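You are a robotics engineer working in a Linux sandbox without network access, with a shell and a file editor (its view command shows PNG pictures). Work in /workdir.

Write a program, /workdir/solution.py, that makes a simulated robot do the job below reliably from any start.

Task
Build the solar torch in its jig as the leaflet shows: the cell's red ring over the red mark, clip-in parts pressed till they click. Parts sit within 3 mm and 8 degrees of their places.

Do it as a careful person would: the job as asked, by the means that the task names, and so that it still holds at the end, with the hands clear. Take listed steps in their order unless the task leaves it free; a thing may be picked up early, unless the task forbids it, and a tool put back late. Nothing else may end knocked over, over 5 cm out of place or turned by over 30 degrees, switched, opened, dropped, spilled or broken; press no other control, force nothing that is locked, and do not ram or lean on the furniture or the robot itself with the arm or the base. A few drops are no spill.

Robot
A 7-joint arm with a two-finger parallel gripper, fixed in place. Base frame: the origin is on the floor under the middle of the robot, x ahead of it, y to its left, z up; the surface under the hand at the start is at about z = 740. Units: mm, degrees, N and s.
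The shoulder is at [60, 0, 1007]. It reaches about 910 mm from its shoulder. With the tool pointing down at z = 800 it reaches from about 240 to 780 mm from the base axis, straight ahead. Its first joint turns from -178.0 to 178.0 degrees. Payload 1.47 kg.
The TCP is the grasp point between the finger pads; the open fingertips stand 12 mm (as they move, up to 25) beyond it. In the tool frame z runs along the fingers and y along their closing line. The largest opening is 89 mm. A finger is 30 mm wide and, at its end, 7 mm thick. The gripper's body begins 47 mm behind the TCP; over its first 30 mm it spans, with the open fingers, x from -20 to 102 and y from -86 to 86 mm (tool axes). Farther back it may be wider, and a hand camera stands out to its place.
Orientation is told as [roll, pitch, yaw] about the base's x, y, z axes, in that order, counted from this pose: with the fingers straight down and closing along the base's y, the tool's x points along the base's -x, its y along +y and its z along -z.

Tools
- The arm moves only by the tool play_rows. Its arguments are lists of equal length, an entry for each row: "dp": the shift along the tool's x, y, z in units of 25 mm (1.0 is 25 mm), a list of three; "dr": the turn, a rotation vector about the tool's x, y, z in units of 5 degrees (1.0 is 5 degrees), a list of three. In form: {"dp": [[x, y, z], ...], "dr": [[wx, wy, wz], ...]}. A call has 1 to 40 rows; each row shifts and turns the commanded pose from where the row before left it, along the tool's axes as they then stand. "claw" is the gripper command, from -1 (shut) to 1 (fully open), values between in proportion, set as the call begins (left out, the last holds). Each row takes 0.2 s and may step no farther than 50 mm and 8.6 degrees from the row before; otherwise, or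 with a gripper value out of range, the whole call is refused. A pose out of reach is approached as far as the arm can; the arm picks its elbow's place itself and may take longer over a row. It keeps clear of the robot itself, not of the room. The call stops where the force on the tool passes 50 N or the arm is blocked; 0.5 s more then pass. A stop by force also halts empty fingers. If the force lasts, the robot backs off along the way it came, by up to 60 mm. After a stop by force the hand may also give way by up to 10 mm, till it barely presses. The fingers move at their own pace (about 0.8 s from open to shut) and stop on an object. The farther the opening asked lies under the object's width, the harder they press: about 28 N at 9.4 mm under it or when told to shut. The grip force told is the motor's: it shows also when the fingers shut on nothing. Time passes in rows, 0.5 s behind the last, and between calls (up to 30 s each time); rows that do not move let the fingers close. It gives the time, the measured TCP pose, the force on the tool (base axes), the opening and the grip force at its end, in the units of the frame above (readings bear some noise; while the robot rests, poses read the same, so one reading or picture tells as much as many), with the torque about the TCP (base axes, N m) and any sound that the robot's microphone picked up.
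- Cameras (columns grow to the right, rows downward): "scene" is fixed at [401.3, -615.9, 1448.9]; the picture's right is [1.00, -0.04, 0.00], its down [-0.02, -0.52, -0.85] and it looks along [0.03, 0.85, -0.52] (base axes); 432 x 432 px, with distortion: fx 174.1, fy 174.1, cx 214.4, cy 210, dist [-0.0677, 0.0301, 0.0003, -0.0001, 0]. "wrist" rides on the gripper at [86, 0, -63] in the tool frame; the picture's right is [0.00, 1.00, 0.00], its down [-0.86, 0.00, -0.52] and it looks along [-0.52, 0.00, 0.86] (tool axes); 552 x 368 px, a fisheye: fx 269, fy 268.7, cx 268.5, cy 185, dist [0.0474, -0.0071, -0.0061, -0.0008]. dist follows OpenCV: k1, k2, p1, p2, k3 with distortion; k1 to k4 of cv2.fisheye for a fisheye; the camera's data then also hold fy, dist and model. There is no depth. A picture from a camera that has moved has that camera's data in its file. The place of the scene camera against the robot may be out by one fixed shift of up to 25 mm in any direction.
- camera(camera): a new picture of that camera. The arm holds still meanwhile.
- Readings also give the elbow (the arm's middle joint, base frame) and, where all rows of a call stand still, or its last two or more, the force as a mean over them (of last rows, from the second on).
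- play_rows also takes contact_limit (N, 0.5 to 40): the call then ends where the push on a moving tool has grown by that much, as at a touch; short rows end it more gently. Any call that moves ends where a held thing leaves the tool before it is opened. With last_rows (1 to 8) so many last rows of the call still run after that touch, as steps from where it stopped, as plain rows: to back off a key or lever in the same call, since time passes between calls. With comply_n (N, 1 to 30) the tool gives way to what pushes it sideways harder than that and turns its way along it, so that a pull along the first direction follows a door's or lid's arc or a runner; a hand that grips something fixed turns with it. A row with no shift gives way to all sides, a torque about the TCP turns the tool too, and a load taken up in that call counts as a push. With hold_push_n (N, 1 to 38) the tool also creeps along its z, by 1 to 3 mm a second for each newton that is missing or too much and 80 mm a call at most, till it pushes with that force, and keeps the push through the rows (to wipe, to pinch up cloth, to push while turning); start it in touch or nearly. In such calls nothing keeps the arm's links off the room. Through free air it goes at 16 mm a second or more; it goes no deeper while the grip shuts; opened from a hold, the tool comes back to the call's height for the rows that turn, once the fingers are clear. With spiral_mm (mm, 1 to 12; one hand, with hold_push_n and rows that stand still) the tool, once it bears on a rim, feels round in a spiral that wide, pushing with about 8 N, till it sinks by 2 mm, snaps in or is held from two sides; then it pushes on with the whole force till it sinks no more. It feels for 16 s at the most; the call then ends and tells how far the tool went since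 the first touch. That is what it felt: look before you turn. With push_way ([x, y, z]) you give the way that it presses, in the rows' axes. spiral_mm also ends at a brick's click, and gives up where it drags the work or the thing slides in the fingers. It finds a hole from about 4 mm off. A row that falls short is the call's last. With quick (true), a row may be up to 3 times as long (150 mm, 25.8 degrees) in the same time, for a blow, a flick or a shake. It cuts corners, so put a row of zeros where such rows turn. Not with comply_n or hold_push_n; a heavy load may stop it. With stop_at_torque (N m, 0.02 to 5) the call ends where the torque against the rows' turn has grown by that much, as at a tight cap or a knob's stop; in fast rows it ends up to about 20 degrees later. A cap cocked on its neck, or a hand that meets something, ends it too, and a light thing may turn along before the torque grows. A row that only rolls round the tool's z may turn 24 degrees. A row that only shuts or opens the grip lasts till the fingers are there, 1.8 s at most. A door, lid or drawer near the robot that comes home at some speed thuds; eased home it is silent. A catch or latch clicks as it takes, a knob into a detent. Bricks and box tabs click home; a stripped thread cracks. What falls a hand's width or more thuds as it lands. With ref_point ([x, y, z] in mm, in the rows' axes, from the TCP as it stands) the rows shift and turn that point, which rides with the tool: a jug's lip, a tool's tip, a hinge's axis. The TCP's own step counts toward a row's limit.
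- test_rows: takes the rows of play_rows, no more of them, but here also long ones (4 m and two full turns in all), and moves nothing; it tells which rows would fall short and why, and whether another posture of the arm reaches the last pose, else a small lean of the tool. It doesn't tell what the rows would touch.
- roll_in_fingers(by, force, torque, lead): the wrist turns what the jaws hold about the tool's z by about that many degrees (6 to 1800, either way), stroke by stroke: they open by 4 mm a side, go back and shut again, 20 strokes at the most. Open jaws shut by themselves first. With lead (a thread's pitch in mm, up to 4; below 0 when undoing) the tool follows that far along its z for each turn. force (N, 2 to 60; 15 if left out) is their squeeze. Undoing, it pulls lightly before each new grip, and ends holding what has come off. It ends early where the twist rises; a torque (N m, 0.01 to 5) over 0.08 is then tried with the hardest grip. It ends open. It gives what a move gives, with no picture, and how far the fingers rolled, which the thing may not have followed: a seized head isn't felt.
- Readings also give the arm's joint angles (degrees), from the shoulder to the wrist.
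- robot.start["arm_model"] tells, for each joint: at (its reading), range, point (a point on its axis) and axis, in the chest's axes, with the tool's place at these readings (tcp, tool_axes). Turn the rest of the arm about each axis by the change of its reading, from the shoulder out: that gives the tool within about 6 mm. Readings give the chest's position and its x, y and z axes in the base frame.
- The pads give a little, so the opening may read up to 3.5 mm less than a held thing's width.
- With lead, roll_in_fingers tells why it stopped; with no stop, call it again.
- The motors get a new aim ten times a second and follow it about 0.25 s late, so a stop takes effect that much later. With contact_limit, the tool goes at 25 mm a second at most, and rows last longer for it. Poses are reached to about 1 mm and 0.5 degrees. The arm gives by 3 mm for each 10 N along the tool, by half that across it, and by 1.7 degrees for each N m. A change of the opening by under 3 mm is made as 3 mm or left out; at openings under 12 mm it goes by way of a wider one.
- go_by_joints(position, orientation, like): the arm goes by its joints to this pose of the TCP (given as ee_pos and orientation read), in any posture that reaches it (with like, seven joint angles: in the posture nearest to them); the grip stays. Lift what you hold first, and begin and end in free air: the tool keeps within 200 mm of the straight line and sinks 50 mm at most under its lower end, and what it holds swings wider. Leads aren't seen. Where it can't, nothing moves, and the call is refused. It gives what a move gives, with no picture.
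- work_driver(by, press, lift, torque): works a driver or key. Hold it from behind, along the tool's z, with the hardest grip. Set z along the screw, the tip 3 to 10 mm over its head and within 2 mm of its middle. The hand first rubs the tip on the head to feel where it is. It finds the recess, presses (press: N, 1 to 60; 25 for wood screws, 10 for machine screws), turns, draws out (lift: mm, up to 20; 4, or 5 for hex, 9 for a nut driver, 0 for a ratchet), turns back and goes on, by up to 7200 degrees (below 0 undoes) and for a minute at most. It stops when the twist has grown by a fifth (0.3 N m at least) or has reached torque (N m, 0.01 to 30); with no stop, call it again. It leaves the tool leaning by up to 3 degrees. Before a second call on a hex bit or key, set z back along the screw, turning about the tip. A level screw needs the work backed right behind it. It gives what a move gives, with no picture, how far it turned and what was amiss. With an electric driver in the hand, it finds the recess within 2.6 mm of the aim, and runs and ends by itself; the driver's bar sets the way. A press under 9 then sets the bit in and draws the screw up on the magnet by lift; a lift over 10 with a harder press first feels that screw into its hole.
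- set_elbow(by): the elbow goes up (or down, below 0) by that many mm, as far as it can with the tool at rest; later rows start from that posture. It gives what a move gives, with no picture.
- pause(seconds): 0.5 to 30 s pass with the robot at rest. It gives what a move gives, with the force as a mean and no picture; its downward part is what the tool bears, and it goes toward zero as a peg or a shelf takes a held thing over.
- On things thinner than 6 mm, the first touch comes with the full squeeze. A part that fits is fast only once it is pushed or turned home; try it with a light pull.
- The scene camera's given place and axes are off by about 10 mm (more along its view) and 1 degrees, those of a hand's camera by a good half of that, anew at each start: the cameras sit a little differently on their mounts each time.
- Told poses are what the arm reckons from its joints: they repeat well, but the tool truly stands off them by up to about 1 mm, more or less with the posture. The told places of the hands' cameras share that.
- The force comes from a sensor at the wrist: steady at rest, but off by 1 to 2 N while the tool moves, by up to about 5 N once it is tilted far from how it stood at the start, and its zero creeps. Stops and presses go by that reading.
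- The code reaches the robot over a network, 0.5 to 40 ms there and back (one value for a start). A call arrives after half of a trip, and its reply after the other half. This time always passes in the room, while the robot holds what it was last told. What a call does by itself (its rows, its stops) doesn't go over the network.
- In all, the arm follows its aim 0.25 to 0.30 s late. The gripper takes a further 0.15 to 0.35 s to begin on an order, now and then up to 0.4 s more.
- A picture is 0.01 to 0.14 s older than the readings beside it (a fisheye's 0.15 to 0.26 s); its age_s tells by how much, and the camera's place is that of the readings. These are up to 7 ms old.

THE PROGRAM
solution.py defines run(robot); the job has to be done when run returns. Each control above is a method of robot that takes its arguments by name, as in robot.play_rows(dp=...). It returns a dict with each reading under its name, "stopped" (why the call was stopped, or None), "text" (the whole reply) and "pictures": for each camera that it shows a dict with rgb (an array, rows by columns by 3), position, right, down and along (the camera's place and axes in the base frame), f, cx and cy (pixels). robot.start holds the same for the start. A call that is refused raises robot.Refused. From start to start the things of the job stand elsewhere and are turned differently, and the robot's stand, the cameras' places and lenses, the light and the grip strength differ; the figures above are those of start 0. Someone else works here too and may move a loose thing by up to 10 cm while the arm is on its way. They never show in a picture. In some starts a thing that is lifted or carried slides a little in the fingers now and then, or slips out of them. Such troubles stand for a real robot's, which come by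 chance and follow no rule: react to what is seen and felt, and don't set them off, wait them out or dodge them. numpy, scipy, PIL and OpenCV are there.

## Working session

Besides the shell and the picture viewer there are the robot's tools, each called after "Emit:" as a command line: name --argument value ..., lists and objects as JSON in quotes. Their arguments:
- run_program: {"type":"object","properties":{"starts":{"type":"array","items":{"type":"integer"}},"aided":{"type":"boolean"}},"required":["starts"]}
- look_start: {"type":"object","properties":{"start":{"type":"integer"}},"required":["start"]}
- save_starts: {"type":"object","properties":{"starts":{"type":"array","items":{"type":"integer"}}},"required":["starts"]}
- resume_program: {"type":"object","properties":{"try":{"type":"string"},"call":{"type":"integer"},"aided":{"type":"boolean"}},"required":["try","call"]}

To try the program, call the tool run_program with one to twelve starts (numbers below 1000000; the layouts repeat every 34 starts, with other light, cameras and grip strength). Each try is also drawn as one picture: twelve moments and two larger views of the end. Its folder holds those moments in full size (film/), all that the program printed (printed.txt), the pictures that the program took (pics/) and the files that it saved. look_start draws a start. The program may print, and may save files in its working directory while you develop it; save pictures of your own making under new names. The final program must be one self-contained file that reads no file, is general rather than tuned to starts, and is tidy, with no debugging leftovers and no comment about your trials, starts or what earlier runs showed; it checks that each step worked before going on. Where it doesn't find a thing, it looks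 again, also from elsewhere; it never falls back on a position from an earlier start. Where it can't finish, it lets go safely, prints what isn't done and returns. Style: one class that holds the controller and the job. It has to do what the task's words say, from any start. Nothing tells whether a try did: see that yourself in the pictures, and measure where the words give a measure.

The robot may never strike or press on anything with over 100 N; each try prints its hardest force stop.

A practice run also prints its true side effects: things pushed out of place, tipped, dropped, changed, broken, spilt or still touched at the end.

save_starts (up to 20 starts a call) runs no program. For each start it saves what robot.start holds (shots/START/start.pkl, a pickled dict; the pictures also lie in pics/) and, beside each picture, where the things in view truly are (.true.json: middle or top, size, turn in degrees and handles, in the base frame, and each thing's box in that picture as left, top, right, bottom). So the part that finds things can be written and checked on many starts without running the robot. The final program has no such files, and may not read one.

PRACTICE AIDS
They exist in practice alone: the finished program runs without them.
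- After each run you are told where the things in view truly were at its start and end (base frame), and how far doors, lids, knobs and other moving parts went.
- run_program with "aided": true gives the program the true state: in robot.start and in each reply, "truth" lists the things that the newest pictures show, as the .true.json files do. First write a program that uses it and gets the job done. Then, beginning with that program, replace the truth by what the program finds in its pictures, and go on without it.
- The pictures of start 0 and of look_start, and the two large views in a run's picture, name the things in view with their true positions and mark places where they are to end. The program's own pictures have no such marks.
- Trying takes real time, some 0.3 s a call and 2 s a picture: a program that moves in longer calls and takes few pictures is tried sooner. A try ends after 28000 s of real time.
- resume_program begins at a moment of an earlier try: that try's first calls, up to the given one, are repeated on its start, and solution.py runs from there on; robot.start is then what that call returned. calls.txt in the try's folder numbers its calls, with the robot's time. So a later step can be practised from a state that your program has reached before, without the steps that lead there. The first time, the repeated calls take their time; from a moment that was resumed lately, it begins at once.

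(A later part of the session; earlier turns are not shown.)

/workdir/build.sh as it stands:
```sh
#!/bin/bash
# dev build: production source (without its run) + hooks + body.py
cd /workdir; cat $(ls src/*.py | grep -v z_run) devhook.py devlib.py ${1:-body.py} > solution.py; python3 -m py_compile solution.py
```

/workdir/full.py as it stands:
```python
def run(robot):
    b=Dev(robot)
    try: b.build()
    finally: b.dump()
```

```bash
cd /workdir && ./build.sh full.py && cat src/a_head.py src/b_shapes.py
```

```text
"""Builds the solar torch in its jig, guided by the wrist camera and the force sensor.

Frames: the torch's x runs from its tail to its head, z points up and the origin lies in the middle
of the plane in which the two shells meet. Poses are 4x4 matrices; units are mm, degrees and N.
"""
from functools import lru_cache, partial
from itertools import product
from types import SimpleNamespace

import cv2
import numpy as np
from scipy.ndimage import gaussian_filter1d
from scipy.spatial import ConvexHull
from scipy.spatial.transform import Rotation

DOWN = np.diag([-1.0, 1.0, -1.0])
UP = np.array([0.0, 0.0, 1.0])
CAMERA = np.array([[0.0, -0.8558, -0.5173, 86.1],      # the wrist camera in the tool's frame
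                   [1.0, 0.0, 0.0, 0.0],
                   [0.0, -0.5173, 0.8558, -62.7],
                   [0.0, 0.0, 0.0, 1.0]])
SHOULDER = np.array([60.0, 0.0, 1007.0])
REACH = 642.0                 # from the shoulder to the wrist, with the elbow still a little bent
OPEN = 89.0
CLEAR_HEIGHT = 120.0
TALLEST = 70.0                # no thing of the kit stands higher over the bench
LEAN = 63.0
ENOUGH_ROOM = 2.5
UNSEEN = 0.5                  # what a point out of sight counts for in a search by colour
SAG, DRIFT = 0.4, 0.16        # how far the arm gives, upward and outward, for each newton of pressing


# ---------------------------------------------------------------------------------- geometry

def turn(vector):
    """Rotation matrix of a rotation vector in degrees."""
    return cv2.Rodrigues(np.radians(np.asarray(vector, float)))[0]


def turn_vector(matrix):
    return np.degrees(Rotation.from_matrix(matrix).as_rotvec())


def pose(position=(0, 0, 0), yaw=0.0, pitch=0.0, rotation=None):
    out = np.eye(4)
    out[:3, :3] = turn([0, 0, yaw]) @ turn([0, pitch, 0]) if rotation is None else rotation
    out[:3, 3] = position
    return out


def shift(x=0.0, y=0.0, z=0.0):
    return pose((x, y, z))


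def rolled(angle):
    return pose(rotation=turn([angle, 0, 0]))


def apply(frame, points):
    return np.asarray(points, float) @ frame[:3, :3].T + frame[:3, 3]


def inverse(frame):
    return pose(-frame[:3, :3].T @ frame[:3, 3], rotation=frame[:3, :3].T)


def heading(frame):
    return float(np.degrees(np.arctan2(frame[1, 0], frame[0, 0])))


def wrap(angle):
    return (angle + 180.0) % 360.0 - 180.0


def unit(vectors):
    vectors = np.asarray(vectors, float)
    return vectors / (np.linalg.norm(vectors, axis=-1, keepdims=True) + 1e-12)


def along_axis(position, axis):
    """A frame with x along an axis and y level."""
    return pose(position, np.degrees(np.arctan2(axis[1], axis[0])), -elevation(axis))


def elevation(axis):
    return float(np.degrees(np.arctan2(axis[2], np.hypot(axis[0], axis[1]))))


def hand(position, yaw, pitch=0.0):
    """Pose of the tool. With yaw 0 its camera stands on the -x side and looks towards +x."""
    return pose(position, yaw, pitch) @ pose(rotation=DOWN)


def tip_depth(gap):
    """How far the fingertips stand beyond the TCP at this opening."""
    return np.sqrt(55.0 ** 2 - (gap / 2 - 9.0) ** 2) - 29.85


def azimuth(position):
    return float(np.degrees(np.arctan2(position[1] - SHOULDER[1], position[0] - SHOULDER[0])))


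def outward(position):
    return unit((position - SHOULDER) * [1, 1, 0])


def overreach(tool):
    """How much too short the arm is for a pose of the tool."""
    position, along, out = tool[:3, 3], tool[:3, 2], outward(tool[:3, 3])
    wrist = position - 247 * along - 76 * unit(out - (out @ along) * along)
    return max(0.0, np.linalg.norm(wrist - SHOULDER) - REACH)


def within_reach(tool):
    """The same pose or, where the arm is too short for it, one that leans outward about the fingertips."""
    tips = pose(apply(tool, (0, 0, 22)))
    for _ in range(4):
        lean = np.cross(outward(tips[:3, 3]), UP) * min(10.0, overreach(tool) / 4.7)
        tool = tips @ pose(rotation=turn(lean)) @ inverse(tips) @ tool
    return tool


def yaw_and_lean(tool):
    """Splits the tool's turn into a yaw and a lean from the upright."""
    axis = np.cross(UP, -tool[:3, 2])
    lean = unit(axis) * np.degrees(np.arctan2(np.linalg.norm(axis), -tool[2, 2]))
    return heading(turn(-lean) @ tool[:3, :3] @ DOWN), lean


def lean_of(tool):
    return float(np.degrees(np.arccos(np.clip(-tool[2, 2], -1, 1))))


def wrist_angle(tool):
    """The angle that the last joint takes at this pose of the tool."""
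    return wrap(azimuth(tool[:3, 3]) + 180.0 - yaw_and_lean(tool)[0])


def easier(tool):
    """The same pose, or the one turned half round where that keeps the last joint off its end."""
    return tool if abs(wrist_angle(tool)) < 150 else tool @ pose(yaw=180)


# ----------------------------------------------------------------------------------- cameras

def project(view, points):
    """Pixels of points that are given in the camera's own axes."""
    radius = np.hypot(points[..., 0], points[..., 1]) + 1e-9
    k = view.dist
    if view.fisheye:
        angle = np.arctan2(radius, points[..., 2])
        a2 = angle * angle
        bent = angle * (1 + a2 * (k[0] + a2 * (k[1] + a2 * (k[2] + a2 * k[3]))))
    else:
        slope = np.minimum(radius / np.maximum(points[..., 2], 1e-6), 3.0)
        bent = slope * (1 + k[0] * slope ** 2 + k[1] * slope ** 4)
    return points[..., :2] * (bent / radius)[..., None] * view.focal + view.centre


def pixels(view, points):
    """Pixels of points that are given in the base frame."""
    return project(view, (np.asarray(points, float) - view.pose[:3, 3]) @ view.pose[:3, :3])


def sample(image, where, outside=0.0):
    where = np.asarray(where, np.float32)
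    grid = where if where.ndim == 3 else where[None]
    out = cv2.remap(image, grid[..., 0], grid[..., 1], cv2.INTER_LINEAR,
                    borderMode=cv2.BORDER_CONSTANT, borderValue=outside)
    return out if where.ndim == 3 else out[0]


def cue(view, name):
    """A picture in which one kind of surface stands out."""
    if name not in view.cues:
        red, green, blue = cv2.split(view.rgb)
        view.cues[name] = {
            "any": lambda: view.rgb,
            "light": lambda: red,
            "dark": lambda: -np.maximum(red, green),
            "red": lambda: red - np.maximum(green, blue),
            "yellow": lambda: (red + green) / 2 - blue,
            "green": lambda: green - (red + blue) / 2,
        }[name]()
    return view.cues[name]


def plan_view(view, image, frame, x_range, y_range, step):
    """The image as seen from above in the x-y plane of a frame, and where that is in sight."""
    xs, ys = np.meshgrid(np.arange(*x_range, step), np.arange(*y_range, step))
    where = pixels(view, apply(frame, np.dstack([xs, ys, np.zeros_like(xs)])))
    return sample(image, where), sample(view.clear, where)


def best_views(views, point, count=4):
    """The numbers of the nearest views that have a point in plain sight."""
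    in_sight = [k for k, view in enumerate(views)
                if sample(view.clear, pixels(view, point + 12 * np.vstack([np.eye(3), -np.eye(3)]))).mean() > 0.8]
    return sorted(in_sight, key=lambda k: np.linalg.norm(views[k].pose[:3, 3] - point))[:count]


def cover(view, name):
    """Per pixel, from 0 to 1: how much it looks like this material."""
    def ramp(value, low, high):
        return ((value - low) / (high - low)).clip(0, 1)

    if name not in view.covers:
        red, green, blue = cv2.split(cv2.GaussianBlur(view.rgb, (0, 0), 0.7) + 4)
        warm, cool = red / green, blue / green
        view.covers[name] = {
            "bench": lambda: ramp(warm, 0.8, 0.65) * ramp(np.abs(cool - 1), 0.4, 0.3),
            "other": lambda: 1 - cover(view, "bench"),
            "grey": lambda: ramp(warm, 0.65, 0.85) * ramp(cool, 0.5, 0.65) * ramp(red, 25, 50),
            "black": lambda: ramp(warm, 0.7, 0.85) * ramp(cool, 1.4, 1.25) * ramp(green, 105, 80),
            "yellow": lambda: ramp(cool, 0.65, 0.45) * ramp(warm, 0.75, 0.9) * ramp(warm, 1.5, 1.3),
            "green": lambda: ramp(cool, 0.8, 0.62) * ramp(warm, 0.8, 0.65),
            "board": lambda: ramp(cool, 0.9, 0.8) * ramp(cool, 0.5, 0.6) * ramp(warm, 0.76, 0.62),
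            "orange": lambda: ramp(warm, 1.3, 1.7) * ramp(red / blue, 1.6, 2.2),
            "blue": lambda: ramp(cool, 1.12, 1.27) * ramp(blue / red, 1.15, 1.3) * ramp(warm, 0.55, 0.7),
        }[name]()
    return view.covers[name]


def tint(view, names):
    return np.max([cover(view, name) for name in names], 0)


def best_matches(plan, outline, angles, count, step):
    """Where a filled outline with a free margin matches a map best: score, column, row and angle of each place."""
    size = np.linalg.norm(outline, axis=1).max()
    half = int((size + 9) / step) + 2
    scores = []
    for angle in angles:
        inside = np.zeros((2 * half + 1,) * 2, np.uint8)
        corners = np.asarray(outline) @ turn([0, 0, angle])[:2, :2].T / step + half
        cv2.fillPoly(inside, [np.round(corners * 16).astype(np.int32)], 1, shift=4)
        away = cv2.distanceTransform(1 - inside, cv2.DIST_L2, 3) * step
        border = (away > 3) & (away <= 9)
        scores.append(cv2.filter2D(plan, -1, inside / inside.sum() - border / border.sum(),
                                   borderType=cv2.BORDER_CONSTANT))
    best, which = np.max(scores, 0), np.argmax(scores, 0)
    found = []
    for _ in range(count):
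        _, score, _, (column, row) = cv2.minMaxLoc(best)
        found.append((score, column, row, angles[which[row, column]]))
        cv2.circle(best, (column, row), int((size + 10) / step), -1, -1)
    return found


# ------------------------------------------------------------------------------------ shapes

def solid(corners, look="any", creases=True):
    """A convex body with its faces and edges; look names the cue that shows its outline."""
    corners = np.asarray(corners, float)
    hull = ConvexHull(corners)
    normals = hull.equations[:, :3]
    edges = [(np.delete(face, k), i, j) for i, face in enumerate(hull.simplices)
             for k, j in enumerate(hull.neighbors[i]) if j > i and normals[i] @ normals[j] < 0.99995]
    ends, left, right = (np.array(column) for column in zip(*edges))
    start, span = corners[ends[:, 0]], corners[ends[:, 1]] - corners[ends[:, 0]]
    counts = np.ceil(np.linalg.norm(span, axis=1) / 2.5).astype(int)
    owner = np.repeat(np.arange(len(counts)), counts)
    share = np.concatenate([(np.arange(n) + 0.5) / n for n in counts])
    _, distinct = np.unique(hull.equations.round(4), axis=0, return_index=True)
    return SimpleNamespace(planes=hull.equations[distinct], corners=corners[hull.vertices], look=look,
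                           creases=creases, points=start[owner] + span[owner] * share[:, None],
                           tangents=unit(span)[owner], left=normals[left][owner], right=normals[right][owner])


def box(xs, ys, zs, look="any", creases=True):
    return solid([(x, y, z) for x in xs for y in ys for z in zs], look, creases)


def turned(profile, look="any", arc=(0, 360), sides=32, creases=False):
    """A body of revolution about x, from pairs of x and radius."""
    angles = np.radians(np.linspace(*arc, sides + 1))
    return solid([(x, r * np.cos(a), r * np.sin(a)) for x, r in profile for a in angles], look, creases)


def line(corners, look, kind="step", closed=False, spacing=2.0):
    """Points along a level line. A step falls off to the right of its way; a ridge is a bright strip."""
    corners = np.asarray(corners, float)
    points, tangents = [], []
    for a, b in zip(corners, np.roll(corners, -1, 0) if closed else corners[1:]):
        count = max(1, int(round(np.linalg.norm(b - a) / spacing)))
        points.extend(a + (b - a) * (np.arange(count)[:, None] + 0.5) / count)
        tangents.extend([unit(b - a)] * count)
    return SimpleNamespace(points=np.array(points), tangents=np.array(tangents),
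                           outward=np.cross(tangents, UP), look=look, kind=kind)


def patch(xs, ys, z, look, kind="step", spacing=2.0):
    return line([(xs[0], ys[0], z), (xs[1], ys[0], z), (xs[1], ys[1], z), (xs[0], ys[1], z)],
                look, kind, True, spacing)


def ring(x, y, z, radius, look, kind="step", count=20):
    angles = np.linspace(0, 2 * np.pi, count, endpoint=False)
    reach = radius / np.cos(np.pi / count)
    return line([(x + reach * np.cos(a), y + reach * np.sin(a), z) for a in angles], look, kind, True, 99.0)


def hoop(x, radius, look, kind="step", count=40):
    """A circle about the x axis."""
    flat = ring(0, 0, 0, radius, look, kind, count)
    return SimpleNamespace(points=np.roll(flat.points, 1, 1) + [x, 0, 0], tangents=np.roll(flat.tangents, 1, 1),
                           outward=np.roll(flat.outward, 1, 1), look=look, kind=kind)


def shape(solids=(), lines=(), bulk=None):
    """A figure: bodies that show and hide edges, lines drawn on them, and the room that it takes."""
    solids = list(solids)
    return SimpleNamespace(solids=solids, lines=list(lines), bulk=list(solids if bulk is None else bulk))


def fingers(gap, grown=0.0, look=None):
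    """The fingers and their links in the tool's frame."""
    tip, inner, g = tip_depth(gap), gap / 2, grown
    return shape(part for s in (1, -1) for part in (
        box((-15 - g, 15 + g), (s * (inner - g), s * (inner + 6.5 + g)), (tip - 38, tip + g), look, False),
        box((-13 - g, 13 + g), (s * (inner + 5), s * (inner + 14 + g)), (tip - 40, tip - 16 + g), None),
        solid([(x, s * y, z) for x in (-20 - g, 20 + g) for y, z in (
            (inner + 2 - g, tip - 38 + g), (inner + 22 + g, tip - 38 + g), (inner + 42 + g, tip - 54),
            (inner + 42 + g, -80), (0, -80), (inner * 0.6, tip - 62))], None)))


@lru_cache(maxsize=None)
def gripper(gap):
    """The bodies of the whole hand: fingers, palm, camera and wrist."""
    return fingers(gap).solids + [box((-22, 22), (-48, 48), (-80, -47)), box((20, 104), (-35, 35), (-95, -47)),
                                  box((-52, 52), (-52, 52), (-260, -80))]


def gather(things, points=()):
    """Bodies in their frames and loose points, merged for quick tests of distance."""
    bodies = [(body, frame) for solids, frame in things for body in solids]
    planes = [body.planes @ inverse(frame) for body, frame in bodies]
    return SimpleNamespace(planes=np.vstack(planes), firsts=np.cumsum([0] + [len(p) for p in planes[:-1]]),
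                           points=np.vstack([apply(frame, body.points[::2]) for body, frame in bodies]
                                            + [np.reshape(points, (-1, 3))]))


def distance(fixed, moving, frame):
    """About how far two gathered sets of bodies stand apart, the second of them in a frame."""
    def nearest(bodies, points):
        heights = points @ bodies.planes[:, :3].T + bodies.planes[:, 3]
        return np.maximum.reduceat(heights, bodies.firsts, 1).min()
    return min(nearest(fixed, apply(frame, moving.points)), nearest(moving, apply(inverse(frame), fixed.points)))


def lowest(bodies, frame):
    return min(apply(frame, body.corners)[:, 2].min() for body in bodies)


def depth_in(body, points):
    """How deep points lie in a body (below zero outside)."""
    return -(points @ body.planes[:, :3].T + body.planes[:, 3]).max(-1)


def hidden_by(body, points, eye):
    """Whether a body stands between the eye and points."""
    height = points @ body.planes[:, :3].T + body.planes[:, 3] + 0.1
    climb = body.planes[:, :3] @ eye + body.planes[:, 3] + 0.1 - height
    share = -height / np.where(np.abs(climb) < 1e-9, 1e-9, climb)
    return (np.where(climb < 0, share, 0).max(1).clip(0) < np.where(climb >= 0, share, 1).min(1).clip(max=1))


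def visible_edges(figure, frame, view, others):
    """The lines and the bodies' edges of a figure that show in a view."""
    eye = apply(inverse(frame), view.pose[:3, 3])
    found = [(part, None) for part in figure.lines]
    for body in figure.solids:
        if body.look is None:
            continue
        sight = unit(eye - body.points)
        left, right = (sight * body.left).sum(1), (sight * body.right).sum(1)
        sharp = (body.left * body.right).sum(1) < 0.8
        crease = body.creases & sharp & (left > 0.08) & (right > 0.08)
        for keep, look in ((left * right < 0, body.look), (crease, "any")):
            found.append((SimpleNamespace(points=body.points[keep], tangents=body.tangents[keep], look=look,
                                          outward=unit(body.left + body.right)[keep], kind="step"), body))
    groups = {}
    for part, owner in found:
        keep = np.ones(len(part.points), bool)
        for body in figure.solids:
            if body is not owner:
                keep &= ~hidden_by(body, part.points, eye)
                if owner is not None:
                    keep &= depth_in(body, part.points) < -0.1
        groups.setdefault((part.look, part.kind), []).append(
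            np.hstack([part.points, part.tangents, part.outward])[keep])
    for (look, kind), rows in groups.items():
        rows = np.vstack(rows)
        for other, place in others:
            local = apply(inverse(place) @ frame, rows[:, :3])
            other_eye = apply(inverse(place), view.pose[:3, 3])
            rows = rows[~np.any([hidden_by(body, local, other_eye) for body in other.bulk], 0)]
        if len(rows):
            yield rows, look, kind


def trace_edges(figure, frame, view, reach, others=()):
    """Looks for a figure's edges within reach (pixels) of where they should show.

    Returns a row for each point: its place on the figure, the pixel found, the normal and a weight.
    """
    result = [np.zeros((0, 8))]
    offsets = np.arange(-reach - 3, reach + 3.01, 0.5)
    for rows, look, kind in visible_edges(figure, frame, view, others):
        points = rows[:, :3]
        at = pixels(view, apply(frame, points))
        tangent = pixels(view, apply(frame, points + 0.2 * rows[:, 3:6])) - at
        along = unit(tangent)
        normal = along[:, ::-1] * [1, -1]
        out = pixels(view, apply(frame, points + 0.2 * rows[:, 6:])) - at
        normal *= np.where((normal * out).sum(1) < 0, -1, 1)[:, None]
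        keep = (sample(view.lit, at) > 0.99) & (np.linalg.norm(tangent, axis=1) > 0.04)
        if not keep.any():
            continue
        points, at, along, normal = points[keep], at[keep], along[keep], normal[keep]
        comb = at[:, None] + offsets[None, :, None] * normal[:, None]
        profile = sum(sample(cue(view, look), comb + k * along[:, None]) for k in (-1, 0, 1)) / 3
        if kind == "ridge":
            response = -12 * gaussian_filter1d(profile, 3.0, 1, order=2, mode="nearest", truncate=5)
        else:
            response = -2 * gaussian_filter1d(profile, 1.5, 1, order=1, mode="nearest")
            if look == "any":
                response = np.sqrt((response ** 2).mean(2))
        middle, before, after = response[:, 6:-6], response[:, 5:-7], response[:, 7:-5]
        peaks = np.where((middle >= before) & (middle > after), middle.clip(0), 0)
        best = (np.sqrt(peaks) * np.exp(-0.5 * (offsets[6:-6] / reach) ** 2)).argmax(1)
        index = np.arange(len(best)), best
        bend = np.minimum(before[index] - 2 * middle[index] + after[index], -1e-6)
        found = offsets[6:-6][best] + (0.25 * (before[index] - after[index]) / bend).clip(-0.5, 0.5)
        weight = ((peaks[index] - 2.0) / 6.0).clip(0, 1)
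        result.append(np.column_stack([points, at + found[:, None] * normal, normal, weight]))
    return np.vstack(result)


def unknown(view, things):
    """Per pixel: whether it shows neither a known thing nor the edge of a known plate."""
    known = np.zeros(view.clear.shape, np.uint8)
    for figure, frame in things:
        for body in figure.bulk:
            edges = pixels(view, apply(frame, body.points)).clip(-999, 999).astype(np.int32)
            if np.ptp(body.corners[:, 1]) > 70 > np.ptp(body.corners[:, 2]):
                for at in edges:
                    cv2.circle(known, at.tolist(), 1, 1, -1)
                continue
            for x in np.arange(body.corners[:, 0].min(), body.corners[:, 0].max(), 60):     # long edges show bent
                cv2.fillConvexPoly(known, cv2.convexHull(edges[np.abs(body.points[:, 0] - x - 30) < 34]), 1)
    return view.clear * (1 - cv2.dilate(known, np.ones((7, 7))))


def unexplained(view, things):
    """The edges in a picture that no known thing accounts for, as cosine and sine of their doubled angle."""
    level = np.log(cv2.GaussianBlur(view.rgb[..., 0] + view.rgb[..., 1], (0, 0), 0.8) + 60)
    gx, gy = (cv2.Sobel(level, -1, *order) / 8 for order in ((1, 0), (0, 1)))
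    weight = unknown(view, things) / (gx * gx + gy * gy + 0.035 ** 2)
    return np.dstack([gx * gx - gy * gy, 2 * gx * gy]) * weight[..., None]


def in_frames(points, centres, turns):
    """The same points in each of many frames."""
    return centres[:, None] + points @ turns.transpose(0, 2, 1)


def evolve(rate, images, centres, turns, levers, count):
    """Breeds the best of many middles and turns, on ever sharper images, and returns them as frames."""
    random = np.random.default_rng(0)
    for blur, spread, keep, cell in ((3.5, 2.5, 1000, 3), (2.5, 2.0, 600, 3), (2.0, 1.3, 400, 3), (1.5, 0.8, 200, 4),
                                     (1.0, 0.5, 100, 4), (1.0, 0, count, 6)):
        order = np.argsort(-rate([cv2.GaussianBlur(image, (0, 0), blur) for image in images], centres, turns))
        niche = np.round(np.hstack([centres, levers[1] * turns[:, :, 0]]) / cell)[order]
        best = np.repeat(order[np.sort(np.unique(niche, axis=0, return_index=True)[1])[:keep]], 12)
        jitter = (np.arange(len(best)) % 12 > 0)[:, None] * random.normal(0, spread, (2, len(best), 3))
        centres, turns = centres[best] + jitter[0], turns[best] @ Rotation.from_rotvec(jitter[1] / levers).as_matrix()
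    return [pose(centre, rotation=rotation) for centre, rotation in zip(centres[::12], turns[::12])]


def scatter(corners, spot, height, pitch, roll):
    """Many random middles and turns of a body that rests up to a height over a spot."""
    random, count = np.random.default_rng(1), 20000
    angles = np.column_stack([random.uniform(-180, 180, count), random.normal(0, (pitch, roll), (count, 2))])
    turns = Rotation.from_euler("ZYX", angles, degrees=True).as_matrix()
    centres = spot + random.uniform(-22, 22, (count, 3)) * [1, 1, 0]
    centres[:, 2] += height * random.uniform(size=count) ** 1.5 - (turns[:, 2] @ corners.T).min(1)
    return centres - turns @ corners.mean(0) * [1, 1, 0], turns


def search_circles(views, fields, circles, start):
    """The likeliest frames of a round part: its circles (x, radius, weight) have to follow edges in the pictures."""
    def rate(blurred, centres, turns):
        total = 0
        for (x, radius, weight), (view, field) in product(circles, zip(views, blurred)):
            at = pixels(view, in_frames(hoop(x, radius, None, count=24).points, centres, turns)).astype(np.float32)
            u, v = np.moveaxis(np.roll(at, -1, 1) - np.roll(at, 1, 1), 2, 0)
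            cosine, sine = np.moveaxis(sample(field, at), 2, 0)
            total += weight * (((v * v - u * u) * cosine - 2 * u * v * sine) / (u * u + v * v + 1.0)).mean(1)
        return total

    return [along_axis(frame[:3, 3], frame[:3, 0]) for frame in evolve(rate, fields, *start, (np.inf, 23, 23), 8)]


def inner_points(bodies):
    """Some points that lie just inside the edges of bodies."""
    points = np.vstack([body.points for body in bodies])
    middle, size = (points.max(0) + points.min(0)) / 2, np.ptp(points, axis=0) / 2
    return middle + (points[::len(points) // 50 + 1] - middle) * (1 - 2 / size).clip(0)


def filled(views, covers, points):
    """For each view, the share of points (along the last but one axis) that show a colour."""
    return [sample(image, pixels(view, points), UNSEEN).mean(-1) for view, image in zip(views, covers)]


def search_filled(views, covers, points, start):
    """The likeliest frames of a part whose inner points have to show its colour in every picture."""
    def rate(blurred, centres, turns):
        return sum(filled(views, blurred, in_frames(points, centres, turns)))

    length, width, _ = np.ptp(points, axis=0) / 2
    covers = [np.maximum(image, UNSEEN * (1 - view.clear)) for view, image in zip(views, covers)]
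    return evolve(rate, covers, *start, (width, length, length), 6)
```

```bash
cd /workdir && cat src/c_parts.py src/d_ctrl.py
```

```text
# ---------------------------------------------------------------------------- the kit's parts

def both_sides(xs, ys, zs, look="any"):
    return [box(xs, (s * ys[0], s * ys[1]), zs, look) for s in (1, -1)]


def saddle(xs):
    cheek = [(19.1, 22.7), (19.1, 31), (21.9, 34.1), (30, 34.1), (30, 22.7)]
    return [box(xs, (-30, 30), (8, 22.7))] + [solid([(x, s * y, z) for x in xs for y, z in cheek]) for s in (1, -1)]


def end_stop(side, top):
    section = [(83.5, 8), (83.5, top - 3), (85.6, top), (92.9, top), (92.9, 8)]
    return solid([(side * x, y, z) for x, z in section for y in (-18, 18)])


def shell_wall(inset):
    """The line of the lower shell's wall, from one side of the head round the tail to the other."""
    side = [(-82.4 + inset, 19.8), (36, 19.8), (40, 22.8), (45, 24.8), (52, 26.1), (60, 26.7), (66, 26.8)]
    return [(x, y - inset, 0) for x, y in side[::-1]] + [(x, inset - y, 0) for x, y in side]


HEAD_PROFILE = [(33, 17.0), (36, 19.3), (40, 22.6), (45, 24.8), (52, 26.1), (60, 26.7), (68, 26.8), (76, 26.3),
                (83, 25.4)]

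JIG = shape([box((-107.5, 107.5), (-39.6, 39.6), (0, 8), None), *saddle((-74.9, -56.9)), *saddle((7, 25)),
             box((59.9, 79.9), (-16, 16), (8, 13.4)), end_stop(-1, 35.1), end_stop(1, 26.4),
             *(box((x - 3, x + 3), (y - 3, y + 3), (8, 9), None) for x in (-100, 100) for y in (-32, 32))],
            [patch((-107.5, 107.5), (-39.6, 39.6), 8, "light", spacing=2.5)])
JIG_PLATE = shape([], [patch((-107.5, 107.5), (-39.6, 39.6), 8, "light", spacing=4)])
HOLDER = shape([], [patch((-120, 120), (-45, 45), 14, "light", spacing=4)],
               [box((-120, 120), (-45, 45), (0, 14)), box((38.7, 46), (-0.5, 25.5), (14, 38)),
                box((60, 69.7), (1, 24), (14, 16.5)), box((67.5, 69.7), (1, 24), (14, 20.5)),
                box((-11, 1), (14, 26), (14, 21.5))])
FLOORS = [("holder", (104, 14), (5, 24), 3), ("holder", (-75, -24), (34, 10), 9), ("holder", (0, 0), (117, 42), 14),
          ("jig", (0, 0), (104, 36), 8)]       # on which plate, the middle, half the size and the height of each
LEAFLET = shape([], [], [solid([(x, y, z) for x in (-215, 215) for y, z in ((0, 0), (153, 265), (195, 0))])])


def rectangle(x, y):
    return [(-x, -y), (x, -y), (x, y), (-x, y)]


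def disc(radius):
    return [(radius * np.cos(angle), radius * np.sin(angle)) for angle in np.radians(range(0, 361, 20))]


def half_shell(side, look):
    """The outside of a shell: side is -1 for the lower one and 1 for the upper one."""
    section = [(19.7, 0), (19.3, 9), (17.5, 14.5), (13, 17)]
    body = solid([(x, s * y, side * z) for x in (-82.3, 36) for s in (1, -1) for y, z in section], look, False)
    return [body, turned(HEAD_PROFILE, look, (0, 180 * side), 16)]


SHELL_OUTLINE = [(x, y) for x, y, _ in shell_wall(0)] + [(83, -25), (83, 25)]
GREEN = shape([*both_sides((-83, 36), (18, 19.8), (-17, -0.3), None), box((-5.5, -3.5), (-5, 5), (-17, -0.7), None)],
              [line(shell_wall(0.9), "green", "ridge"), patch((-19.3, -6.2), (-7.1, 7.1), -15, "red", spacing=1.0),
               *(line([(x, -4, -0.2), (x, 4, -0.2)], "light", "ridge", spacing=0.7) for x in (-74, -4.3))],
              half_shell(-1, None))
YELLOW = shape(half_shell(1, "yellow"), [ring(15, 0, 17.51, 4, "dark"),
                                         *(patch((x - 2.5, x + 2.5), (-3, 3), 17.52, "red", spacing=0.8)
                                           for x in (-59.3, -14.3))])
CELL = shape([turned([(-32.3, 8.2), (-31.5, 9.1), (31.5, 9.1), (32.3, 8.2)], "any")])
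BOARD = shape([box((-5.7, 5.7), (-5.7, 5.7), (1.6, 10.5), None)],
              [patch((-15.5, 15.5), (-13.6, 13.6), 1.6, "green", spacing=1.5), ring(0, 0, 14.6, 2.4, "light")],
              [box((-15.5, 15.5), (-13.5, 13.5), (0, 1.6)), box((-6, 6), (-6, 6), (1.6, 14.6))])
BARE_BOARD = shape([box((-15.5, 15.5), (-13.6, 13.6), (0, 1.6), "any", False)])
PANEL = shape([], [patch((-32, 32), (-13, 13), 3, "dark")], [box((-32, 32), (-13, 13), (0, 3))])
LENS = shape([turned([(-1.5, 23), (1.5, 23)])])
BUTTON = shape([solid(turned([(0, 5), (4, 6.5), (9.3, 6.5), (10, 5.8)], sides=20).corners[:, ::-1], "red", False)])
REFLECTOR = shape([turned([(-1.3, 22.8), (1.3, 22.8)]), turned([(-24.8, 8), (-18.6, 8)], creases=True),
                   turned([(-18.6, 7.9), (-14, 12.7), (-8, 16.7), (-1.3, 20)])], [hoop(1.32, 19.4, "any")])


def new_hold(origin, width, crosswise=False, avoid=(), thin=False):
    """A place on a part for the pads: y is their closing line, and they must keep clear of some of its bodies.

    At a thin hold the fingers have to feel their way down to what the part lies on.
    """
    return SimpleNamespace(frame=pose(origin, 90 * crosswise), width=width, avoid=list(avoid), thin=thin)


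def shell_holds(figure, heights):
    body, head = figure.bulk
    avoid = [solid(body.corners * [1, 0.85, 1]), head]
    return [new_hold((x, 0, z), 39.6, False, avoid) for x in (-30, -62, 8) for z in heights]


def squared(held, hold):
    """A part's frame in the tool once the pads have centred a hold and turned it flat to them."""
    between = held @ hold.frame
    ahead, across = unit(between[:3, 0] * [1, 0, 1]), [0, np.sign(between[1, 1]), 0]
    flat = np.column_stack([ahead, across, np.cross(ahead, across)])
    return pose(between[:3, 3] * [1, 0, 1], rotation=flat) @ inverse(hold.frame)


def layings(spec, held, hold):
    """Poses of the tool that lay a held part on the origin, turned more or less far towards rest, with their costs."""
    at_rest, bodies = spec.rest @ inverse(held), gripper(hold.width)
    for left in sorted({max(0, lean_of(at_rest) - limit) for limit in (75, 60, 52, 45, 38, 30, 0)}):
        tool = pose(rotation=turn(-unit(yaw_and_lean(at_rest)[1]) * left)) @ at_rest
        bottom, (x, y, _) = lowest(spec.figure.bulk, tool @ held), (tool @ held)[:3, 3]
        fall = max(0, bottom - lowest(bodies[:6], tool), bottom - lowest(bodies[6:], tool) + 8)
        cost = fall / 1.5 + max(0, lean_of(tool) - 45) / 5 + 12 * left / spec.rights + 80 * (left > spec.rights + 3)
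        yield cost, shift(-x, -y, 3 + fall - bottom) @ tool


def new_part(figure, seat, grip, holds, hover, gate, squeeze=12.0, home=None, rest=pose(), rights=50, likes=(pose(),),
             outline=None, colours=(), circles=None, mark=None, under=None, in_hand=None, tops=(), clips=False,
             ledge=None, sure=0.55):
    """What the job needs to know of a part.

    seat: its frame in the torch; home: its frame in the holder; rest: its frame when it lies on the bench;
    rights: the tilt from which it falls back to rest; likes: turns that leave it as it is;
    grip: the hold that sets it in; holds: those to move it by; squeeze: how far under its width the fingers are sent;
    outline, colours (of its top and its underside), circles: what it is searched by;
    mark: a box round the edges that tell it best; under, in_hand: how it looks overturned and between the fingers;
    sure: the share of its edges that has to be found;
    hover: a height over the seat at which it touches nothing; gate: it has gone in if it gets lower than this,
    or if the fingertips get down to the ledge of the torch;
    tops: x and z of points on it once it is home, with the hand's yaw to touch them; clips: it has to click.
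    """
    return SimpleNamespace(**locals())


SPINS = [rolled(angle) for angle in range(0, 360, 15)]
BOWL = solid(REFLECTOR.bulk[2].corners * [1, 0.85, 0.85] + [3, 0, 0])
PARTS = {
    "green shell": new_part(
        GREEN, seat=pose(), grip=new_hold((-24, 0, -12.5), 39.6), holds=shell_holds(GREEN, (-12.5, -4.5)),
        hover=18, gate=2.5, rest=pose((0, 0, 22.5), pitch=-4.2), rights=65, outline=SHELL_OUTLINE, colours=["green"],
        mark=box((-21, -5), (-9, 9), (-16, -14)), under=shape(half_shell(-1, "green"))),
    "cell": new_part(
        CELL, seat=shift(-39.7, 0, -6), grip=new_hold((0, 0, 0.5), 18),
        holds=[new_hold((0, 0, 0), 18), new_hold((0, 0, 0), 64.6, True)],
        hover=19, gate=8.0, home=pose((-75, -24, 18), 180), rest=shift(z=9), likes=SPINS, outline=rectangle(32, 9),
        colours=["blue", "orange"], tops=[(-39.7, 2.5, 180)], clips=True, ledge=2.5),
    "switch board": new_part(
        BOARD, seat=shift(15.3, 0, -1.2), grip=new_hold((0, 0, 8.3), 12, False, BARE_BOARD.bulk),
        holds=[new_hold((0, 0, 8.3), 12, True, BARE_BOARD.bulk), new_hold((0, 0, 0.8), 27, thin=True),
               new_hold((0, 0, 0.8), 31, True, thin=True)],
        hover=8, gate=2.2, home=shift(-5, 20, 22), rights=76, outline=rectangle(15, 13), colours=["board"],
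        mark=box((-4, 4), (-4, 4), (14, 15)), under=shape(BARE_BOARD.solids, bulk=BOARD.bulk), in_hand=BARE_BOARD),
    "reflector": new_part(
        REFLECTOR, seat=shift(69.8), grip=new_hold((0, 0, -1), 45.6),
        holds=[new_hold((0, 0, -1), 45.6), new_hold((-21.7, 0, -1), 16, False, [REFLECTOR.bulk[0], BOWL])],
        hover=14, gate=1.0, rest=pose((0, 0, 20), pitch=-32), rights=35, likes=SPINS, outline=disc(20),
        circles=[(0, 22.8, 2), (1.3, 19.4, 1), (-24.8, 8, 1)], mark=box((-30, -5), (-30, 30), (-30, 30)),
        tops=[(43.5, 8, 90)], ledge=0, sure=0.52),
    "lens": new_part(
        LENS, seat=shift(76.3), grip=new_hold((12.4, 0, -1), 46, thin=True), holds=[new_hold((0, 0, 0), 46, thin=True)],
        hover=14, gate=1.0, home=shift(104, 14, 26), rest=pose((0, 0, 1.5), pitch=90),
        likes=[spin @ pose(yaw=yaw) for yaw in (0, 180) for spin in SPINS], outline=disc(28) + disc(18)[::-1],
        circles=[(-1.5, 23, 1), (1.5, 23, 1)], tops=[(87.7, 22.2, 180), (43.5, 8, 90)], ledge=0, sure=0.3),
    "yellow shell": new_part(
        YELLOW, seat=pose(), grip=new_hold((-10, 0, 5.5), 39.6), holds=shell_holds(YELLOW, (5.5, 12)),
        hover=14, gate=6.0, rights=65, outline=SHELL_OUTLINE, colours=["yellow"],
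        mark=box((-65, 22), (-6, 6), (17, 18)), under=shape(half_shell(1, "yellow")),
        tops=[(-37, 17.4, 180)], clips=True, sure=0.5),
    "solar panel": new_part(
        PANEL, seat=shift(-36.8, 0, 17.4), grip=new_hold((0, 0, 2.2), 26, thin=True),
        holds=[*(new_hold((x, 0, 1.5), 26, thin=True) for x in (0, -18, 18)),
               new_hold((0, 0, 1.5), 64, True, thin=True)],
        hover=8, gate=4.0, squeeze=4, home=shift(-75, 22, 22), rights=76, outline=rectangle(32, 13),
        colours=["blue", "black"], under=shape([box((-32, 32), (-13, 13), (0, 3), "any", False)]),
        tops=[(-37, 20.3, 180)], clips=True),
    "push button": new_part(
        BUTTON, seat=shift(15, 0, 17.1), grip=new_hold((0, 0, 6), 13),
        holds=[new_hold((0, 0, z), 13) for z in (6, 8, 9.7)],
        hover=10, gate=5.0, squeeze=4, rights=32, likes=[pose(yaw=yaw) for yaw in range(0, 360, 15)], outline=disc(6.5),
        colours=["orange"], tops=[(15, 27.1, 180)], clips=True),
}
OVERLAP = 2.5                 # how far the fingertips reach beyond a hold
RISE = 2.9                    # how far over a thin hold they begin to feel
FIGURES = {"jig": JIG, "holder": HOLDER, "leaflet": LEAFLET, **{name: spec.figure for name, spec in PARTS.items()}}
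LOOSE = ("push button", "reflector", "yellow shell")
SWINGING = ("green shell", "reflector", "yellow shell")       # these are held away from their middle of mass
SPINNING = ("cell", "reflector", "lens")                      # these are alike all round their x
ROUND = ("reflector", "lens", "push button")
BENCH = (360, 310)            # how far from the jig parts are searched for
NUDGES = [shift(9), shift(-9), shift(1.5), shift(-1.5), shift(z=2), shift(z=-2), pose(yaw=5), pose(yaw=-5),
          pose(pitch=5), pose(pitch=-5), rolled(8), rolled(-8), pose()]
SEARCH = [(0, 0), (1, 0), (-1, 0), (0, 1), (0, -1), (2, 0), (-2, 0), (3, 0), (-3, 0)]


class Trouble(Exception):
    """A step that can't be finished."""


class Miss(Trouble):
    """Something went wrong that may be put right by trying again."""


class TorchBuilder:
    """Moves the arm, finds the parts and puts the torch together."""

    def __init__(self, robot):
        self.robot = robot
        self.mount = CAMERA.copy()
        self.table = 740.0
        self.opening = OPEN
        self.zero = np.zeros(3)
        self.snaps = 0
        self.where = {}
        self.taken, self.astray, self.done, self.failed = set(), set(), [], []
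        self.holding = None
        self.vacant = []
        self.read(robot.start)
        self.aim = self.tool.copy()

    # ------------------------------------------------------------------------------- the arm

    def note(self, *words):
        pass

    def read(self, reply):
        self.reply = reply
        attitude = Rotation.from_euler("xyz", reply["orientation"], degrees=True).as_matrix()
        self.tool = pose(reply["ee_pos"], rotation=attitude @ DOWN)
        self.gap = reply["finger_gap"]
        self.snaps += any(sound in str(reply.get("heard")) for sound in ("snap", "click"))
        self.force = np.array(reply.get("mean force", reply["force"]), float)
        return reply

    def rows(self, path):
        steps = [inverse(a) @ b for a, b in zip([self.aim] + path, path)]
        return {"dp": [(step[:3, 3] / 25).tolist() for step in steps],
                "dr": [(turn_vector(step[:3, :3]) / 5).tolist() for step in steps]}

    def play(self, path, rest=0, **options):
        """Takes the tool through a list of poses, a row each, and then rests for some rows."""
        path = list(path)
        path += [path[-1] if path else self.aim] * rest
        for first in range(0, len(path), 40):
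            chunk = path[first:first + 40]
            reply = self.read(self.robot.play_rows(**self.rows(chunk), **options))
            if reply["stopped"] or "out of reach" in reply["text"]:
                self.aim = self.tool.copy()
                return False
            self.aim = chunk[-1].copy()
        return True

    def path_to(self, goal, step=40.0, start=None):
        """Rows along a straight line; the hand turns the way round that its last joint allows."""
        start, goal = self.aim if start is None else within_reach(start), within_reach(goal)
        (yaw, lean), (goal_yaw, goal_lean) = yaw_and_lean(start), yaw_and_lean(goal)
        way = goal[:3, 3] - start[:3, 3]
        swing = wrap(goal_yaw - yaw)
        if abs(swing) > 25:
            bearing = wrap(azimuth(goal[:3, 3]) - azimuth(start[:3, 3]))
            swing += 360 * round((bearing - wrist_angle(goal) + wrist_angle(start) - swing) / 360)
        angle = abs(swing) + np.linalg.norm(goal_lean - lean)
        count = int(max(1, np.ceil(np.linalg.norm(way) / step), np.ceil(angle / 8)))
        shares = np.arange(1, count + 1) / count
        return [pose(start[:3, 3] + way * s,
                     rotation=turn(lean + (goal_lean - lean) * s) @ turn([0, 0, yaw + swing * s]) @ DOWN)
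                for s in shares]

    def run_through(self, path):
        """Moves through free air and comes to rest."""
        if not self.play(path, 3):
            raise Miss(str(self.reply["stopped"] or "a pose is out of reach"))
        self.aim = self.tool.copy()

    def move(self, goal, step=40.0):
        self.run_through(self.path_to(goal, step))

    def passes(self, path):
        """Whether the hand keeps clear of the leaflet at these poses."""
        if "leaflet" not in self.where:
            return True
        leaflet = gather([(LEAFLET.bulk, self.where["leaflet"])])
        hand_bodies = gather([(gripper(self.opening), pose())])
        return all(distance(leaflet, hand_bodies, step) > 8 for step in path)

    def travel(self, goal, step=40.0):
        """Goes to a pose at a height that clears everything on the bench."""
        height, held = CLEAR_HEIGHT, self.holding
        for rung in self.path_to(goal, step) if held is not None else ():
            height = max(height, TALLEST + rung[2, 3] - lowest(PARTS[held.name].figure.bulk, rung @ held.frame))
        for level in self.table + height + np.array([0, 40, 80, 120, 160]):
            start, end = (shift(z=max(0, level - frame[2, 3])) @ frame for frame in (self.aim, goal))
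            path = self.path_to(end, step, start)
            if self.passes(path[:-1]):
                break
        self.run_through(self.path_to(start, 20) + path + self.path_to(goal, 20, end))

    def align(self, goal, tolerance=0.3, tries=5):
        """Corrects the tool's pose till it reads as asked; a small detour frees the sticking joints."""
        goal = within_reach(goal)
        for count in range(tries):
            miss = inverse(goal) @ self.tool
            errors = *miss[:2, 3], miss[2, 3] / 2, *turn_vector(miss[:3, :3])
            if np.abs(errors).max() < tolerance * (1 + 0.15 * count):
                break
            detour = goal @ pose((1.2, 1.2, -2.0), 0.8)
            self.run_through(self.path_to(detour) + [detour, goal])

    def feel(self, goal, limit=3.0, step=1.0):
        """Goes slowly to a pose; tells whether something was met on the way."""
        met = not self.play(self.path_to(goal, step), 2, contact_limit=limit)
        if met:
            self.play([], 3)
        else:
            self.aim = self.tool.copy()
        return met

    def touch(self, goal):
        """Comes down with shut fingers onto what is expected at a pose; tells how much higher it was met."""
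        goal = easier(goal)
        self.set_gap(0)
        self.travel(shift(z=20) @ goal)
        self.align(shift(z=20) @ goal, 0.5, 3)
        self.zero = self.force.copy()
        self.feel(shift(z=-4) @ goal)
        return self.tool[2, 3] - goal[2, 3]

    def press(self, limit):
        """Presses straight down, harder and harder, till something snaps; then takes the load off.

        Returns how far the tool has sunk.
        """
        start, spot, snaps = self.aim, self.tool[:3, 3], self.snaps
        for force in np.arange(6, limit + 1, 5):
            done = self.snaps > snaps
            step = (spot - self.tool[:3, 3]) * [1, 1, 0] - (force - self.load()) * (SAG * UP + DRIFT * outward(spot))
            if not self.play(self.path_to(shift(*step) @ self.aim, 1.5), 2) or done:
                break
        height = self.tool[2, 3] + 0.03 * self.load()
        self.move(shift(z=height + 0.5 - spot[2]) @ start, 2)
        return spot[2] - height

    def load(self):
        """The force with which the tool presses along its fingers."""
        return float((self.zero - self.force) @ self.tool[:3, 2])

    def swing_to(self, goal):
        """Goes by the joints to an upright pose, in the posture with the elbow up."""
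        like = [azimuth(goal[:3, 3]), 0, 0, 100, 0, 80, wrist_angle(goal)]
        try:
            self.read(self.robot.go_by_joints(position=goal[:3, 3].tolist(), like=like,
                                              orientation=[0.0, 0.0, yaw_and_lean(goal)[0]]))
            self.aim = self.tool.copy()
        except self.robot.Refused:
            self.move(goal)

    def mind_elbow(self):
        """Brings the elbow back up, high over the jig, if it has wandered to one side."""
        if abs(self.reply["joint angles"][2]) > 30:
            goal = self.jig @ hand((0, -20, 200), -90)
            self.travel(goal)
            self.swing_to(goal)

    def set_gap(self, gap):
        if gap != self.opening:
            self.opening = gap
            self.play([], 1, claw=float(np.clip(2 * gap / OPEN - 1, -1, 1)))

    # ---------------------------------------------------------------------------- the camera

    def look(self):
        """A picture of the wrist camera; the arm has to be at rest."""
        picture = self.robot.camera(camera="wrist")["pictures"]["wrist"]
        return self.wrist_view(picture, self.tool[:3, 3], self.gap)

    def wrist_view(self, picture, position, gap):
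        view = self.plain_view(picture)
        view.tool = pose(position, rotation=view.pose[:3, :3] @ CAMERA[:3, :3].T)
        view.pose = view.tool @ self.mount
        view.gap = gap
        view.hand = fingers(gap, 1.5)
        view.lit[np.linalg.norm(np.dstack(np.meshgrid(*map(np.arange, view.lit.shape[::-1]))) - view.centre,
                                axis=2) > 1.05 * view.focal[0]] = 0
        view.clear = view.lit.copy()
        for body in fingers(gap, 5.0).solids:
            outline = cv2.convexHull(pixels(view, apply(view.tool, body.corners)).astype(np.int32))
            cv2.fillConvexPoly(view.clear, outline, 0.0)
        return view

    @staticmethod
    def plain_view(picture):
        rgb = np.asarray(picture["rgb"], np.float32)
        axes = np.array([picture["right"], picture["down"], picture["along"]], float).T
        lit = np.zeros(rgb.shape[:2], np.float32)
        lit[5:-5, 5:-5] = 1
        return SimpleNamespace(rgb=rgb, lit=lit, clear=lit, cues={}, covers={},
                               dist=picture.get("dist", (0, 0, 0, 0)),
                               pose=pose(picture["position"], rotation=Rotation.from_matrix(axes).as_matrix()),
                               focal=np.array([picture["f"], picture.get("fy", picture["f"])]),
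                               centre=np.array([picture["cx"], picture["cy"]]),
                               fisheye=picture.get("model") == "fisheye")

    def fit(self, views, targets, reaches=(6, 4, 2.5, 2), others=(), calibrate=False):
        """Moves figures till their edges match the pictures.

        A target has a figure, a frame and a slack: how far it may shift along and turn about a gauge's axes.
        A held target's frame counts from the tool. With calibrate, the camera's mount is fitted too.
        Each target gets its new frame and a score: the share of its edges that were found.
        """
        slack = np.concatenate([t.slack for t in targets] + [np.array([8, 8, 8, 1.5, 1.5, 1.5]) * calibrate])
        free = np.flatnonzero(slack)
        starts, mount = [t.frame for t in targets], self.mount

        def frames(state):
            moves = [pose(part[:3], rotation=turn(part[3:])) for part in state.reshape(-1, 6)]
            moved = [t.gauge @ move @ inverse(t.gauge) @ start for t, move, start in zip(targets, moves, starts)]
            return moved, mount @ moves[-1]

        def misses(state, traces):
            placed, camera = frames(state)
            out = []
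            for k, view, trace in traces:
                relative = inverse(camera if targets[k].held else view.tool @ camera) @ placed[k]
                out.append(((project(view, apply(relative, trace[:, :3])) - trace[:, 3:5]) * trace[:, 5:7]).sum(1))
            return np.concatenate(out)

        state = np.zeros(len(slack))
        for reach in reaches:
            placed, camera = frames(state)
            traces = []
            for view in views:
                view.pose = view.tool @ camera
                for k, target in enumerate(targets):
                    frame = view.tool @ placed[k] if target.held else placed[k]
                    traces.append((k, view, trace_edges(target.figure, frame, view, reach,
                                                        [*others, (view.hand, view.tool)])))
            weight = np.concatenate([trace[:, 7] for _, _, trace in traces])
            for scale in (reach / 2, reach / 3, reach / 4):
                miss = misses(state, traces)
                slope = np.column_stack([(misses(state + 0.01 * np.eye(len(state))[i], traces) - miss) / 0.01
                                         for i in free])
                trust = 0.25 * weight / (1 + (miss / scale) ** 2) ** 2
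                prior = 1 / slack[free] ** 2
                state[free] -= np.linalg.solve(slope.T @ (slope * trust[:, None]) + np.diag(prior),
                                               slope.T @ (trust * miss) + prior * state[free])
        placed, self.mount = frames(state)
        matched = weight * (np.abs(misses(state, traces)) < 0.9)
        owner = np.concatenate([np.full(len(trace), k) for k, _, trace in traces])
        points = np.vstack([trace[:, :3] for _, _, trace in traces])
        for view in views:
            view.pose = view.tool @ self.mount
        for k, target in enumerate(targets):
            target.frame = placed[k]
            target.points, target.matched = points[owner == k], matched[owner == k]
            target.score = target.matched.sum() / max(20, len(target.matched))
        return targets[0]

    @staticmethod
    def target(figure, frame, slack, gauge=None, held=False):
        gauge = pose(frame[:3, 3]) if gauge is None else gauge
        return SimpleNamespace(figure=figure, frame=frame, slack=np.array(slack, float), gauge=gauge, held=held)
```

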